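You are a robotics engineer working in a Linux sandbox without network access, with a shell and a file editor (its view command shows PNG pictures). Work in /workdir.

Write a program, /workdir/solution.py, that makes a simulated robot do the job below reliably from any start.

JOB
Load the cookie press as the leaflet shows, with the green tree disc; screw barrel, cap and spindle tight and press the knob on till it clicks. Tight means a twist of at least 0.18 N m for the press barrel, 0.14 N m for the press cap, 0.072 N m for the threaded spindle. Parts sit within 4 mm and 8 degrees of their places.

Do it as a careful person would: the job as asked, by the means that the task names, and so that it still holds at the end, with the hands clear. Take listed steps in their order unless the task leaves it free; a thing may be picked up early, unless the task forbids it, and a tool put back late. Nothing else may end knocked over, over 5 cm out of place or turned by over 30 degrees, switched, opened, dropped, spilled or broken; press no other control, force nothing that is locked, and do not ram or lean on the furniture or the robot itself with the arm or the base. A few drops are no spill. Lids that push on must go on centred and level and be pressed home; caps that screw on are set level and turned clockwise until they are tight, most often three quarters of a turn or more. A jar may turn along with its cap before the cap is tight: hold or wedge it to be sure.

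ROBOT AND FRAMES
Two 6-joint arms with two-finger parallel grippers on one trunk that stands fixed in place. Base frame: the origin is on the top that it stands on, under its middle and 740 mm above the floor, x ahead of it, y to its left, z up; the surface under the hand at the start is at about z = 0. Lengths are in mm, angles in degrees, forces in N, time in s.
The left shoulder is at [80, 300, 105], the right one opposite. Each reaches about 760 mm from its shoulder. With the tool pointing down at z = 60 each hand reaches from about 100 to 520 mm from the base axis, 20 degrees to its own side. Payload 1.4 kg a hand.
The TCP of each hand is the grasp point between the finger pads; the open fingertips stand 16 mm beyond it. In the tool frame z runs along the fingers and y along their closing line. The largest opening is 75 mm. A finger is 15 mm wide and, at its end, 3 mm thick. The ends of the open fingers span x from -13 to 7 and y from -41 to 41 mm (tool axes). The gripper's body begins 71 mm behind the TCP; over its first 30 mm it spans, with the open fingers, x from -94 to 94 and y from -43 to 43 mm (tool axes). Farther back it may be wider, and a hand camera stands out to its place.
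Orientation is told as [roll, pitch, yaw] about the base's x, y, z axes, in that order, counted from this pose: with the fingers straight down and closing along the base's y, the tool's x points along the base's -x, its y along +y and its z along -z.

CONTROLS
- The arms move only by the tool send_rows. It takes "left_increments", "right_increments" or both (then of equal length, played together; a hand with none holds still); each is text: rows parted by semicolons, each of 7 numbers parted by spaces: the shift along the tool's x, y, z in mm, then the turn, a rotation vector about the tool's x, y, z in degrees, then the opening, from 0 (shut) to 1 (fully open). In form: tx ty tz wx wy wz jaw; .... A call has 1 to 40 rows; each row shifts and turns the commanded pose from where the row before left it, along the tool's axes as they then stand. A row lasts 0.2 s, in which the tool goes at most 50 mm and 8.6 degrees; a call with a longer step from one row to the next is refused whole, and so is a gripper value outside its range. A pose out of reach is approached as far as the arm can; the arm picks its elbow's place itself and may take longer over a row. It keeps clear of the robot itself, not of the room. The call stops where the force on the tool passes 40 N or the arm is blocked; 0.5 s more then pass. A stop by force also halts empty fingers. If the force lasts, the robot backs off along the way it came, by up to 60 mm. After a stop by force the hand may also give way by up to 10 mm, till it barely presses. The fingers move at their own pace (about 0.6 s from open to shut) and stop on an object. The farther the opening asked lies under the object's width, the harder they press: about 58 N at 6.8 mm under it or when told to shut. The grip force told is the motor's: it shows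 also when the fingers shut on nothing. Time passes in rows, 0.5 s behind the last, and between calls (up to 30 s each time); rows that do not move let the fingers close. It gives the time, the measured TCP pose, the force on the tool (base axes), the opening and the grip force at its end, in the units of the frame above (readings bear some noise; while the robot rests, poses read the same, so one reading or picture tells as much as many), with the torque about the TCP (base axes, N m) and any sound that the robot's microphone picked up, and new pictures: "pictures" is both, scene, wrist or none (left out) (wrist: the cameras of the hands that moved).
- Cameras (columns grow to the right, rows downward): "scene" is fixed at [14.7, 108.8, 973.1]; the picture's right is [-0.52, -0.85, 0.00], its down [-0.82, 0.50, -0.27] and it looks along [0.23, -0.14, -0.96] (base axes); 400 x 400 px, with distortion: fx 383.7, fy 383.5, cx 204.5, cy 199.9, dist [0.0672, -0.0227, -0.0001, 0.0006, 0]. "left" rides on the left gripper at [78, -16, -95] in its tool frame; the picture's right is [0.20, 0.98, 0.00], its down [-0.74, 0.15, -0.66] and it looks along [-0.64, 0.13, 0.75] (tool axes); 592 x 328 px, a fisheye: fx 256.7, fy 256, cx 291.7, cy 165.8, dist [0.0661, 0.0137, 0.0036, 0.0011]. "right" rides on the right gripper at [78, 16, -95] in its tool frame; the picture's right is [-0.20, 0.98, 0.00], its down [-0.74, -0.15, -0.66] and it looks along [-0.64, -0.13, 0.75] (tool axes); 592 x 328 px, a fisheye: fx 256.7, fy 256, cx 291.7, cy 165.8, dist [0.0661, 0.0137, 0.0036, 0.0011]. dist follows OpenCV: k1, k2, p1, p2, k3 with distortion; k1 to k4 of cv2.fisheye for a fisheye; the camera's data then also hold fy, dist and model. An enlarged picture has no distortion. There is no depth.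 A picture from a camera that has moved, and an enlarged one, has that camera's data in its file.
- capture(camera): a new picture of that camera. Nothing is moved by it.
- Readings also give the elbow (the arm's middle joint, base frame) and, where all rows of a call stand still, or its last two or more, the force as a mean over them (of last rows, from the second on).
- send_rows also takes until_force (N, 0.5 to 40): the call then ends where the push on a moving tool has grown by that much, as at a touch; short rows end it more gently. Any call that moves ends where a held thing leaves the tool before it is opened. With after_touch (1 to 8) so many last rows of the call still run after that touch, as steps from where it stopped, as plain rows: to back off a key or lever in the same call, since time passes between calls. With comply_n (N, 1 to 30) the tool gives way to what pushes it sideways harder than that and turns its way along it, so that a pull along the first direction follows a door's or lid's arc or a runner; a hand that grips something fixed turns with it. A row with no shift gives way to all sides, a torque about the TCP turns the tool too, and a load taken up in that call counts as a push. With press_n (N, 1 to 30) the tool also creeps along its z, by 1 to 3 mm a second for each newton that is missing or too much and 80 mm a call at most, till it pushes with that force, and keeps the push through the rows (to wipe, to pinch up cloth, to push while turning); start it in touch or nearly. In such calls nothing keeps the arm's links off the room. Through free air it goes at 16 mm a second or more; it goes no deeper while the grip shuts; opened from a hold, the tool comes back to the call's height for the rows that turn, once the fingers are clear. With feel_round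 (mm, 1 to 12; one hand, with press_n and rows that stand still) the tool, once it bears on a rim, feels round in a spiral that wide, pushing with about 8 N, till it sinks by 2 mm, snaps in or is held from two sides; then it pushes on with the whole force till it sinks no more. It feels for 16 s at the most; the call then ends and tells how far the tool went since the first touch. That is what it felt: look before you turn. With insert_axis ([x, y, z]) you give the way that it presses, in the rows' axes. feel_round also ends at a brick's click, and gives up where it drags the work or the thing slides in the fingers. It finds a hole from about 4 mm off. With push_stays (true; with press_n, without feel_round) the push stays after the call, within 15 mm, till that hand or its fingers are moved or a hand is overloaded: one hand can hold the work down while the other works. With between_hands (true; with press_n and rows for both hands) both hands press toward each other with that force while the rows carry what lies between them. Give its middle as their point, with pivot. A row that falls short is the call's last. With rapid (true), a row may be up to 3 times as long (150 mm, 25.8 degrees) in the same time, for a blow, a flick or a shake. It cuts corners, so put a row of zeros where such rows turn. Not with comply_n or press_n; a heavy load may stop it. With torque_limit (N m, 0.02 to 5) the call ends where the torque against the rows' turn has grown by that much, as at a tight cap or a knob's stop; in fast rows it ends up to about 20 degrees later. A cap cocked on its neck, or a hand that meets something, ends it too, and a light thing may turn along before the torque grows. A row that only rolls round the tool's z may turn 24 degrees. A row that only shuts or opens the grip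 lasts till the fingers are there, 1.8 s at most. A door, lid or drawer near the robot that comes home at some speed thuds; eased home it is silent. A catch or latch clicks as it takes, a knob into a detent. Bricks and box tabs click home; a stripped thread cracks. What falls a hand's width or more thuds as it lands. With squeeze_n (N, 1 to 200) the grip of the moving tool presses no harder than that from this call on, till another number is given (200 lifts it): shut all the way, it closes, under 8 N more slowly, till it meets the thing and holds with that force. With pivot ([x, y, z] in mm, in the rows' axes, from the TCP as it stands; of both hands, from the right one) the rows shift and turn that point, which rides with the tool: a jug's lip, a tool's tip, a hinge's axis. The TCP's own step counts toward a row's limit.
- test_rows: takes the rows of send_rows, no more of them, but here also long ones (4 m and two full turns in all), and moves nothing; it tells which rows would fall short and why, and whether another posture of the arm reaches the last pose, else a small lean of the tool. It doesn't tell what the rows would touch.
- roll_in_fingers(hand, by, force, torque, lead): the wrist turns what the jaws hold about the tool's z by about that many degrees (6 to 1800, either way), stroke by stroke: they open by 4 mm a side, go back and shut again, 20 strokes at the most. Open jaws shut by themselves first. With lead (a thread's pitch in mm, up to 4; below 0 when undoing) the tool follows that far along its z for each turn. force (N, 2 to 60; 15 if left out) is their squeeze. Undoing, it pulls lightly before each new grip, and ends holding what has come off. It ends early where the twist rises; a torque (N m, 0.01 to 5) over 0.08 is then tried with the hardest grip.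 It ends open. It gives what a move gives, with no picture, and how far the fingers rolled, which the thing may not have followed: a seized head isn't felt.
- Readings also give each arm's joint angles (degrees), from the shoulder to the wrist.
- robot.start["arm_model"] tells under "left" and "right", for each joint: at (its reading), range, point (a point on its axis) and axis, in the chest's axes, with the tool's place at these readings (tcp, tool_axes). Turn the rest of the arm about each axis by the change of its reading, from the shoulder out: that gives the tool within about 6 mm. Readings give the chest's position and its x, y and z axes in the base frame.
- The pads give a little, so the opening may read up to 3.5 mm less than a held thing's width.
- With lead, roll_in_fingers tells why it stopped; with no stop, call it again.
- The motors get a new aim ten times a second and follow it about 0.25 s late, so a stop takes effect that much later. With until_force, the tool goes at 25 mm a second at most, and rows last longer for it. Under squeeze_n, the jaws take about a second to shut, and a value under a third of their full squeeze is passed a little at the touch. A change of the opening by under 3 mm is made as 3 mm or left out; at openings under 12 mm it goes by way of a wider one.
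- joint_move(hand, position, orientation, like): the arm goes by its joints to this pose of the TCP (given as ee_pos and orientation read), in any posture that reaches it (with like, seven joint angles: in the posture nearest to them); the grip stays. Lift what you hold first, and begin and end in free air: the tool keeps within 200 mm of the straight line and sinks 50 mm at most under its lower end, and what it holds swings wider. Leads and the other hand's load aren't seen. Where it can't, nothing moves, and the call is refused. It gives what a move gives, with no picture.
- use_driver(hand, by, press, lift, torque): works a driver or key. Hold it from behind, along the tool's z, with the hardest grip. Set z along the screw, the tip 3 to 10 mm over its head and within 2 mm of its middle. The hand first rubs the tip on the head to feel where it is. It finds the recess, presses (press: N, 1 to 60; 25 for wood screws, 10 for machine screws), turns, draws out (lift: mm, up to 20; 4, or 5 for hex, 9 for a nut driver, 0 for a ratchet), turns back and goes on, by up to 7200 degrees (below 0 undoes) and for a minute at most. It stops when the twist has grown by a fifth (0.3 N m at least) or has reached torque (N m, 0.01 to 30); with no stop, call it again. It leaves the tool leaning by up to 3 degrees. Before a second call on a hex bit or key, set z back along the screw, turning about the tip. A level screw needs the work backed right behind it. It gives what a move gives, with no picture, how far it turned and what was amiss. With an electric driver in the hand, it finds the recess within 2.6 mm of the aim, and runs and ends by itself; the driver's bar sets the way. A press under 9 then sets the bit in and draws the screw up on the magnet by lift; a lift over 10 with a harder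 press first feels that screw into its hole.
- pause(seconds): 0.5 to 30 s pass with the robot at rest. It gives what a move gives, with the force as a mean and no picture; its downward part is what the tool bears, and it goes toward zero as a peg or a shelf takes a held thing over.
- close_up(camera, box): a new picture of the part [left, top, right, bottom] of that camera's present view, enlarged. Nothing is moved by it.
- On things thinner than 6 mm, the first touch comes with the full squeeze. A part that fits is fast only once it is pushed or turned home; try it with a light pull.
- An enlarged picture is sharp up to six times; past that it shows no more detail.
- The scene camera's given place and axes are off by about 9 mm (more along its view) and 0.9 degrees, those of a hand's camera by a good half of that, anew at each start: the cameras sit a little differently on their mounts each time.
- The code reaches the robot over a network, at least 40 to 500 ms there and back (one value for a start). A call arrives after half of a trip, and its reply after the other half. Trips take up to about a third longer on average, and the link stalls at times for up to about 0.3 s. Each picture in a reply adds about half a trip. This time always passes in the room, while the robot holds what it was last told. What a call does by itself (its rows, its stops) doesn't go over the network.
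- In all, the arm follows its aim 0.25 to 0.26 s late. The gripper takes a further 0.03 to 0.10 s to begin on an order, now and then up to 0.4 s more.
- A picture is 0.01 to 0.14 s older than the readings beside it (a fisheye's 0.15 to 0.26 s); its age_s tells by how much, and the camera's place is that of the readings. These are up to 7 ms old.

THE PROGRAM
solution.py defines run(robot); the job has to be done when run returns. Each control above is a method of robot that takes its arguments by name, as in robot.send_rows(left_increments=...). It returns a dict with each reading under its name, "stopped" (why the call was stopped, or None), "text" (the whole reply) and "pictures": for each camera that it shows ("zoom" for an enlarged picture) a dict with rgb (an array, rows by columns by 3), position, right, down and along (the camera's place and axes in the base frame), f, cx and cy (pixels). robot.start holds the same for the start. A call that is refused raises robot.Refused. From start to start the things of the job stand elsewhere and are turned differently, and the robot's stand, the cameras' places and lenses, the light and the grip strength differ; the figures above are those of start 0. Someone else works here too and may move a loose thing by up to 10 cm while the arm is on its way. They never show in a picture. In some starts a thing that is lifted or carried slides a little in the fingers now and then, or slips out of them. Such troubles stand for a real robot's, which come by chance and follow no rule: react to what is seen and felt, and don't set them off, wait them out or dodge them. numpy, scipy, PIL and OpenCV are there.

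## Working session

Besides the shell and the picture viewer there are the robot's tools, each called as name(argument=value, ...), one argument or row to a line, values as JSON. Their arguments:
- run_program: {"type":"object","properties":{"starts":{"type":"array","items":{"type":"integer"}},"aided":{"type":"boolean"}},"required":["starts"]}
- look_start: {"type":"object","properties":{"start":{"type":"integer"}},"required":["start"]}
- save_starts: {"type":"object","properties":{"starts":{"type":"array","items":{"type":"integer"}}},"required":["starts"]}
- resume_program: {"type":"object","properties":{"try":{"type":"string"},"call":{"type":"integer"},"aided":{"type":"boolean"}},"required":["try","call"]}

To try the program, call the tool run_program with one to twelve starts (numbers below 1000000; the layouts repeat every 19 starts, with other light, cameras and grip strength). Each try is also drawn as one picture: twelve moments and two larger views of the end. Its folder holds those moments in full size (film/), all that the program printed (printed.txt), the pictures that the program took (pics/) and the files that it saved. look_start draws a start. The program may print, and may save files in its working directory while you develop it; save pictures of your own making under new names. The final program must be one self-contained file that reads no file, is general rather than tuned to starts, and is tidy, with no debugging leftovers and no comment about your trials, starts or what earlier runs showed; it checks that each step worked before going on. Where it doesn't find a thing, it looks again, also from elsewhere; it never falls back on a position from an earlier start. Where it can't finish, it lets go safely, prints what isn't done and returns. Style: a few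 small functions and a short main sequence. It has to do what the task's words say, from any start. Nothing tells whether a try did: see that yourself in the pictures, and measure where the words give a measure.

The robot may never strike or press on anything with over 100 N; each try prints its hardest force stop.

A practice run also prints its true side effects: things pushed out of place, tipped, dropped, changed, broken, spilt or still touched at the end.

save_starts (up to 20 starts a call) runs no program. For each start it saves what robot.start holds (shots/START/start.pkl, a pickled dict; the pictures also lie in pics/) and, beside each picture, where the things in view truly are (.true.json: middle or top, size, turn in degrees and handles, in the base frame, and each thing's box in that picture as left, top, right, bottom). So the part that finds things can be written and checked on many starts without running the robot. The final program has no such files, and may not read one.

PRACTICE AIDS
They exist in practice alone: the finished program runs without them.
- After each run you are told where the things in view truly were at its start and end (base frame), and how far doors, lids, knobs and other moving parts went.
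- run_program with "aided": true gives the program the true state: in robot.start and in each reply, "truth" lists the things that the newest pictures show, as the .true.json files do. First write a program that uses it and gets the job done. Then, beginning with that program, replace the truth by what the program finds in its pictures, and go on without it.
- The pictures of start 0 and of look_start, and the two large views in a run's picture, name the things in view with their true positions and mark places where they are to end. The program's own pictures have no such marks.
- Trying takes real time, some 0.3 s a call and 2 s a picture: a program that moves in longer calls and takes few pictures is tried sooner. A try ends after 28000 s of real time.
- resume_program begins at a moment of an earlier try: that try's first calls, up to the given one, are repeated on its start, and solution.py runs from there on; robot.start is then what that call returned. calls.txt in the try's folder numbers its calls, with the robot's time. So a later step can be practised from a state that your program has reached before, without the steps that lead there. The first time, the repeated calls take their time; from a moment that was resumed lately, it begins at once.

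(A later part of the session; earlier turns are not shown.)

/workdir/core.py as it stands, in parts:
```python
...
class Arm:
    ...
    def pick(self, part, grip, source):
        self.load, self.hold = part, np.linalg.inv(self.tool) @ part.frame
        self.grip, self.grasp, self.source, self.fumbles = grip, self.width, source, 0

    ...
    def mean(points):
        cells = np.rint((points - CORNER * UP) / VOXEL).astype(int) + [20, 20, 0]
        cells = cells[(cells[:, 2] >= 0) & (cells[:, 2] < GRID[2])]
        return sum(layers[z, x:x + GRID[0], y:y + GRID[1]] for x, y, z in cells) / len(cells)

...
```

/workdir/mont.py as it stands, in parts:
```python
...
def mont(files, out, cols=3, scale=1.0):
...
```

View /workdir/tmp/m.png

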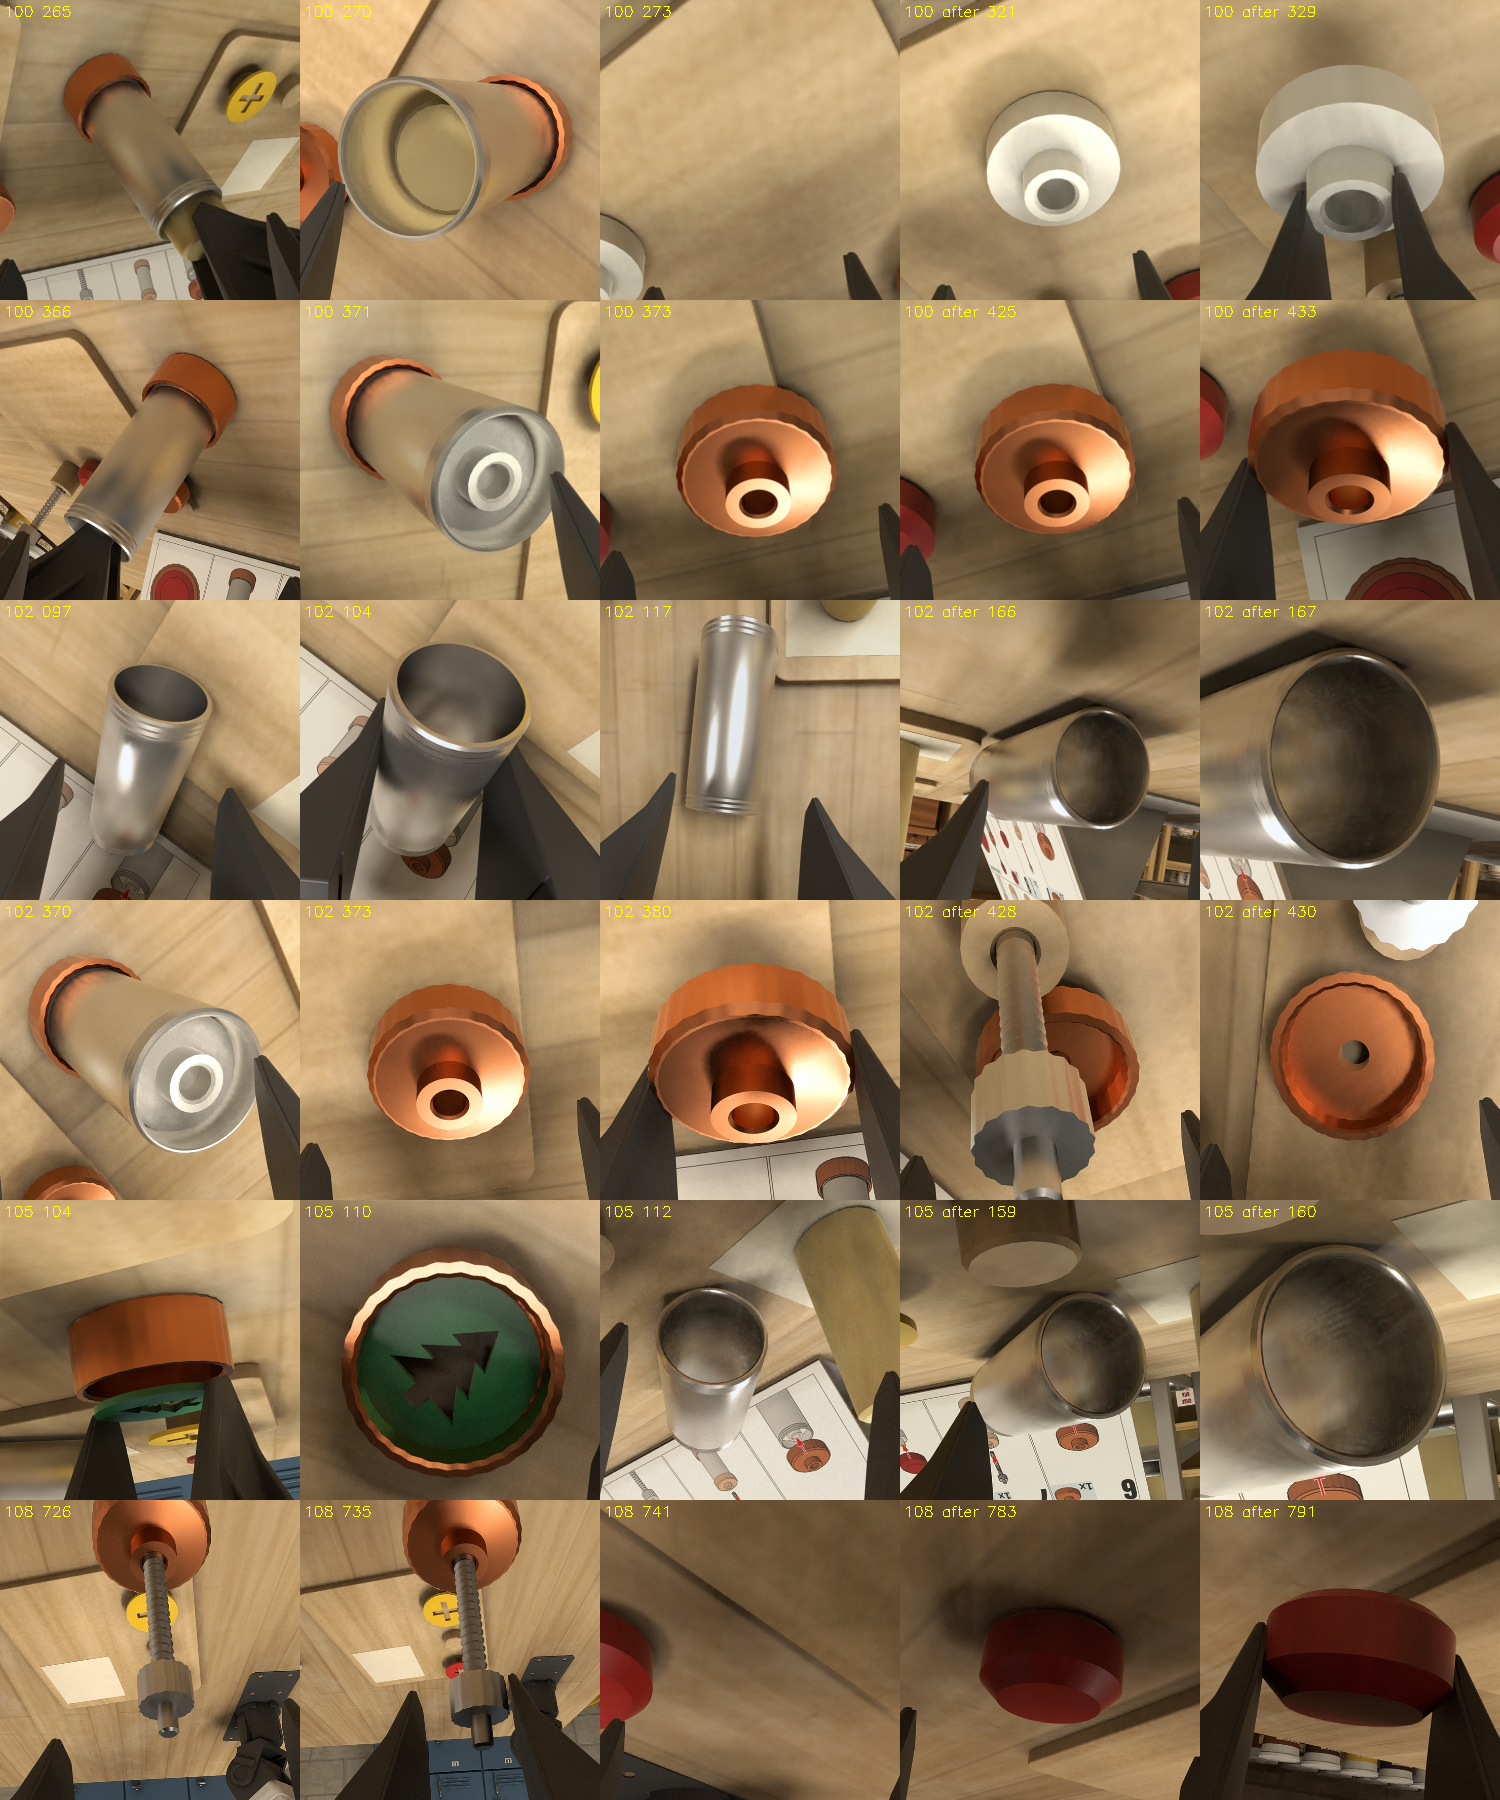

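View /workdir/tmp/m2.png

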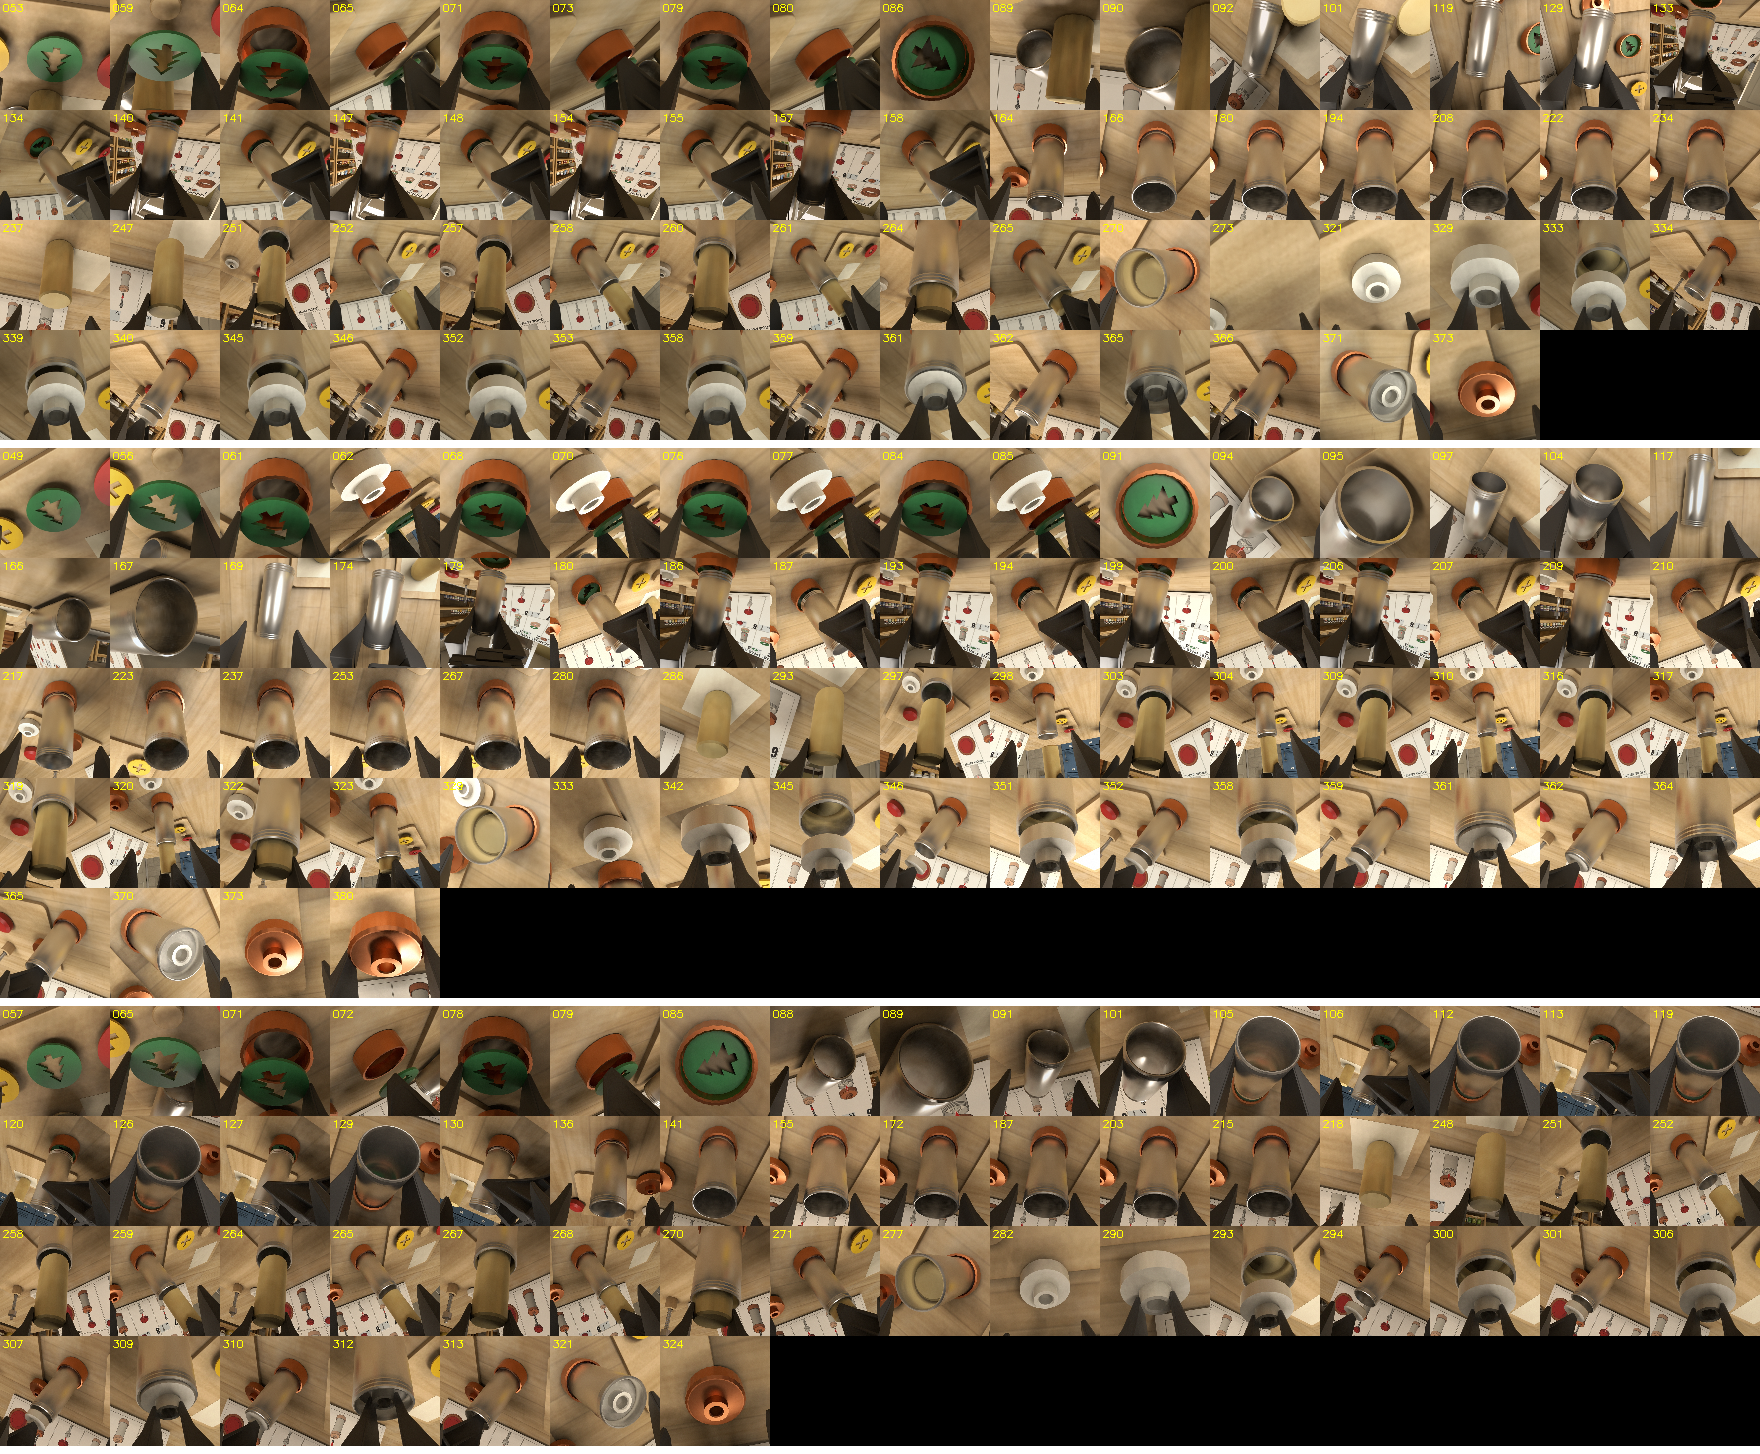

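View /workdir/tmp/m3.png

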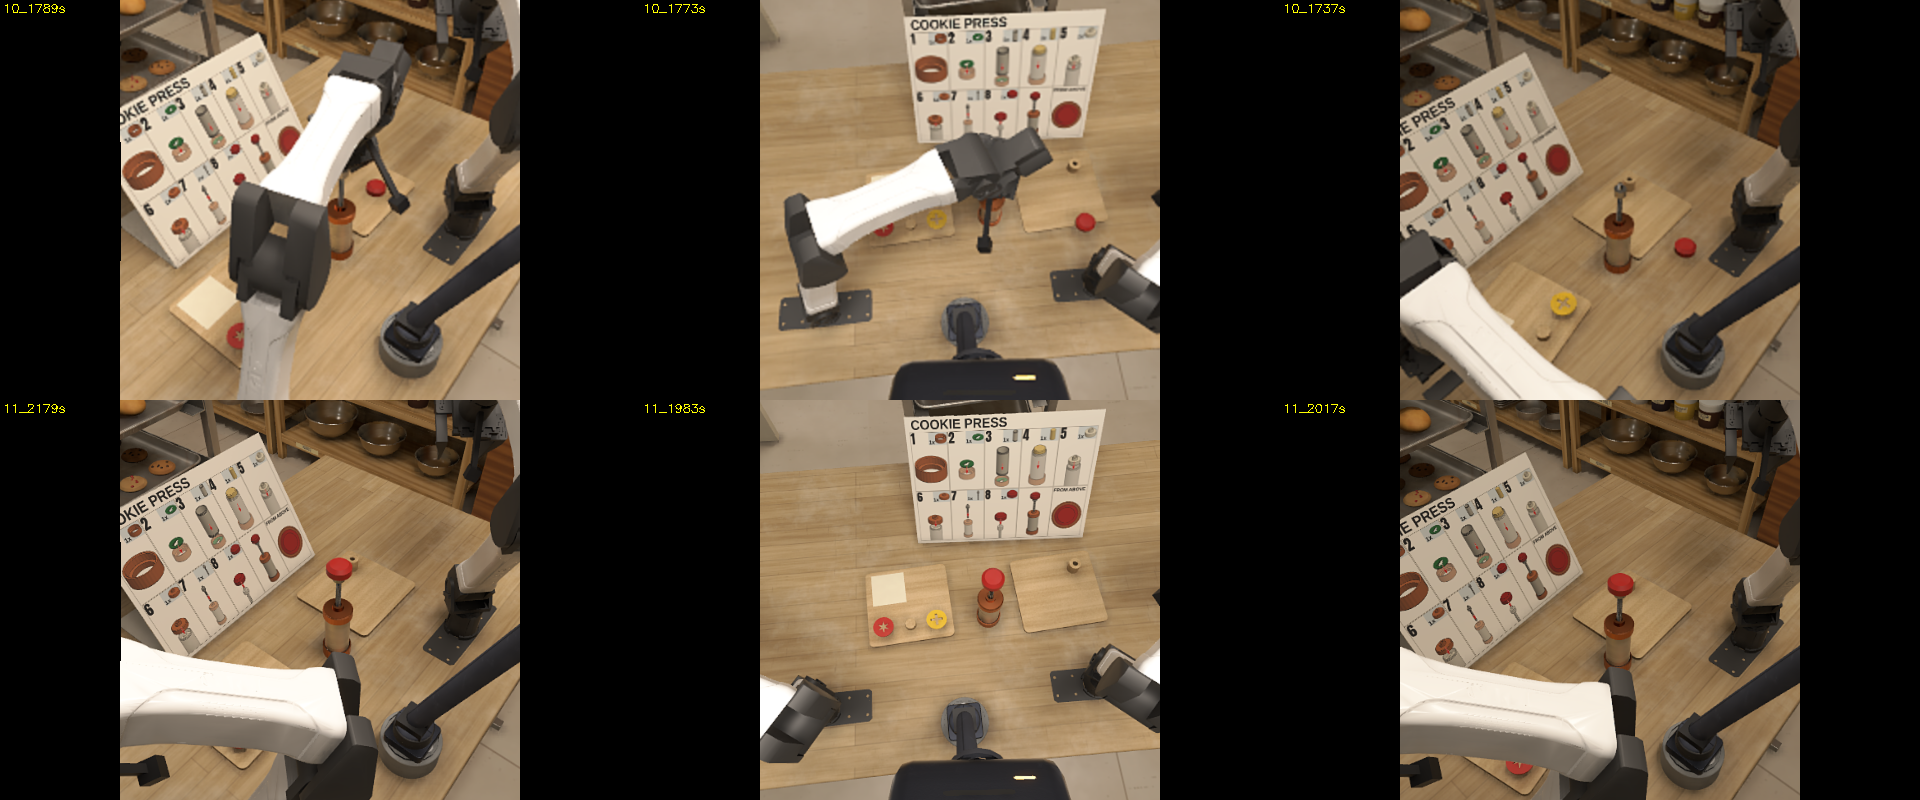

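```bash
cd /workdir && python - <<'E'
import glob,os,cv2,numpy as np
ps=sorted(glob.glob('runs/059_start102/pics/*.png')); pick=[]
for p in ps:
    h=cv2.cvtColor(cv2.imread(p),cv2.COLOR_BGR2HSV)
    if ((h[...,0]>20)&(h[...,0]<32)&(h[...,1]>170)&(h[...,2]>120)).mean()>0.002: pick.append(p)
os.system('python mont.py tmp/m.png 4 0.7 '+' '.join(pick[-4:]+[p for p in ps if 430<int(os.path.basename(p)[:3])<470][:4])); print(pick[-4:],ps[-1])
E
cmp solution.py core.py && cmp solution.py runs/059_start102/solution.py && echo "solution.py is the tested version"
```

```text
['runs/059_start102/pics/573_zoom.png', 'runs/059_start102/pics/579_zoom.png', 'runs/059_start102/pics/585_zoom.png', 'runs/059_start102/pics/588_zoom.png'] runs/059_start102/pics/846_zoom.png
solution.py is the tested version
```

View /workdir/tmp/m.png

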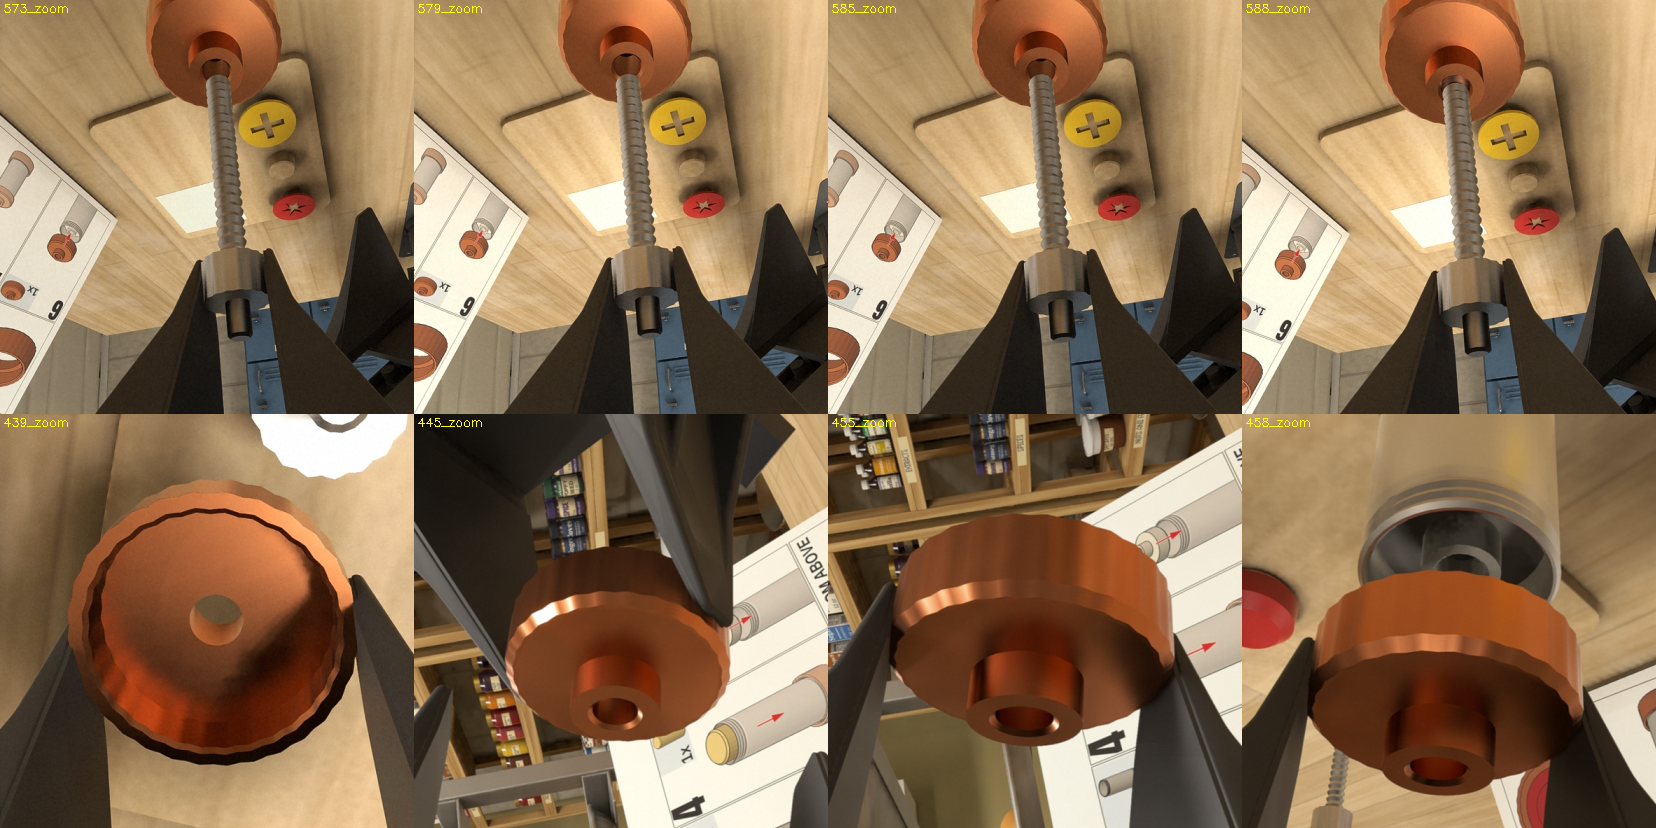

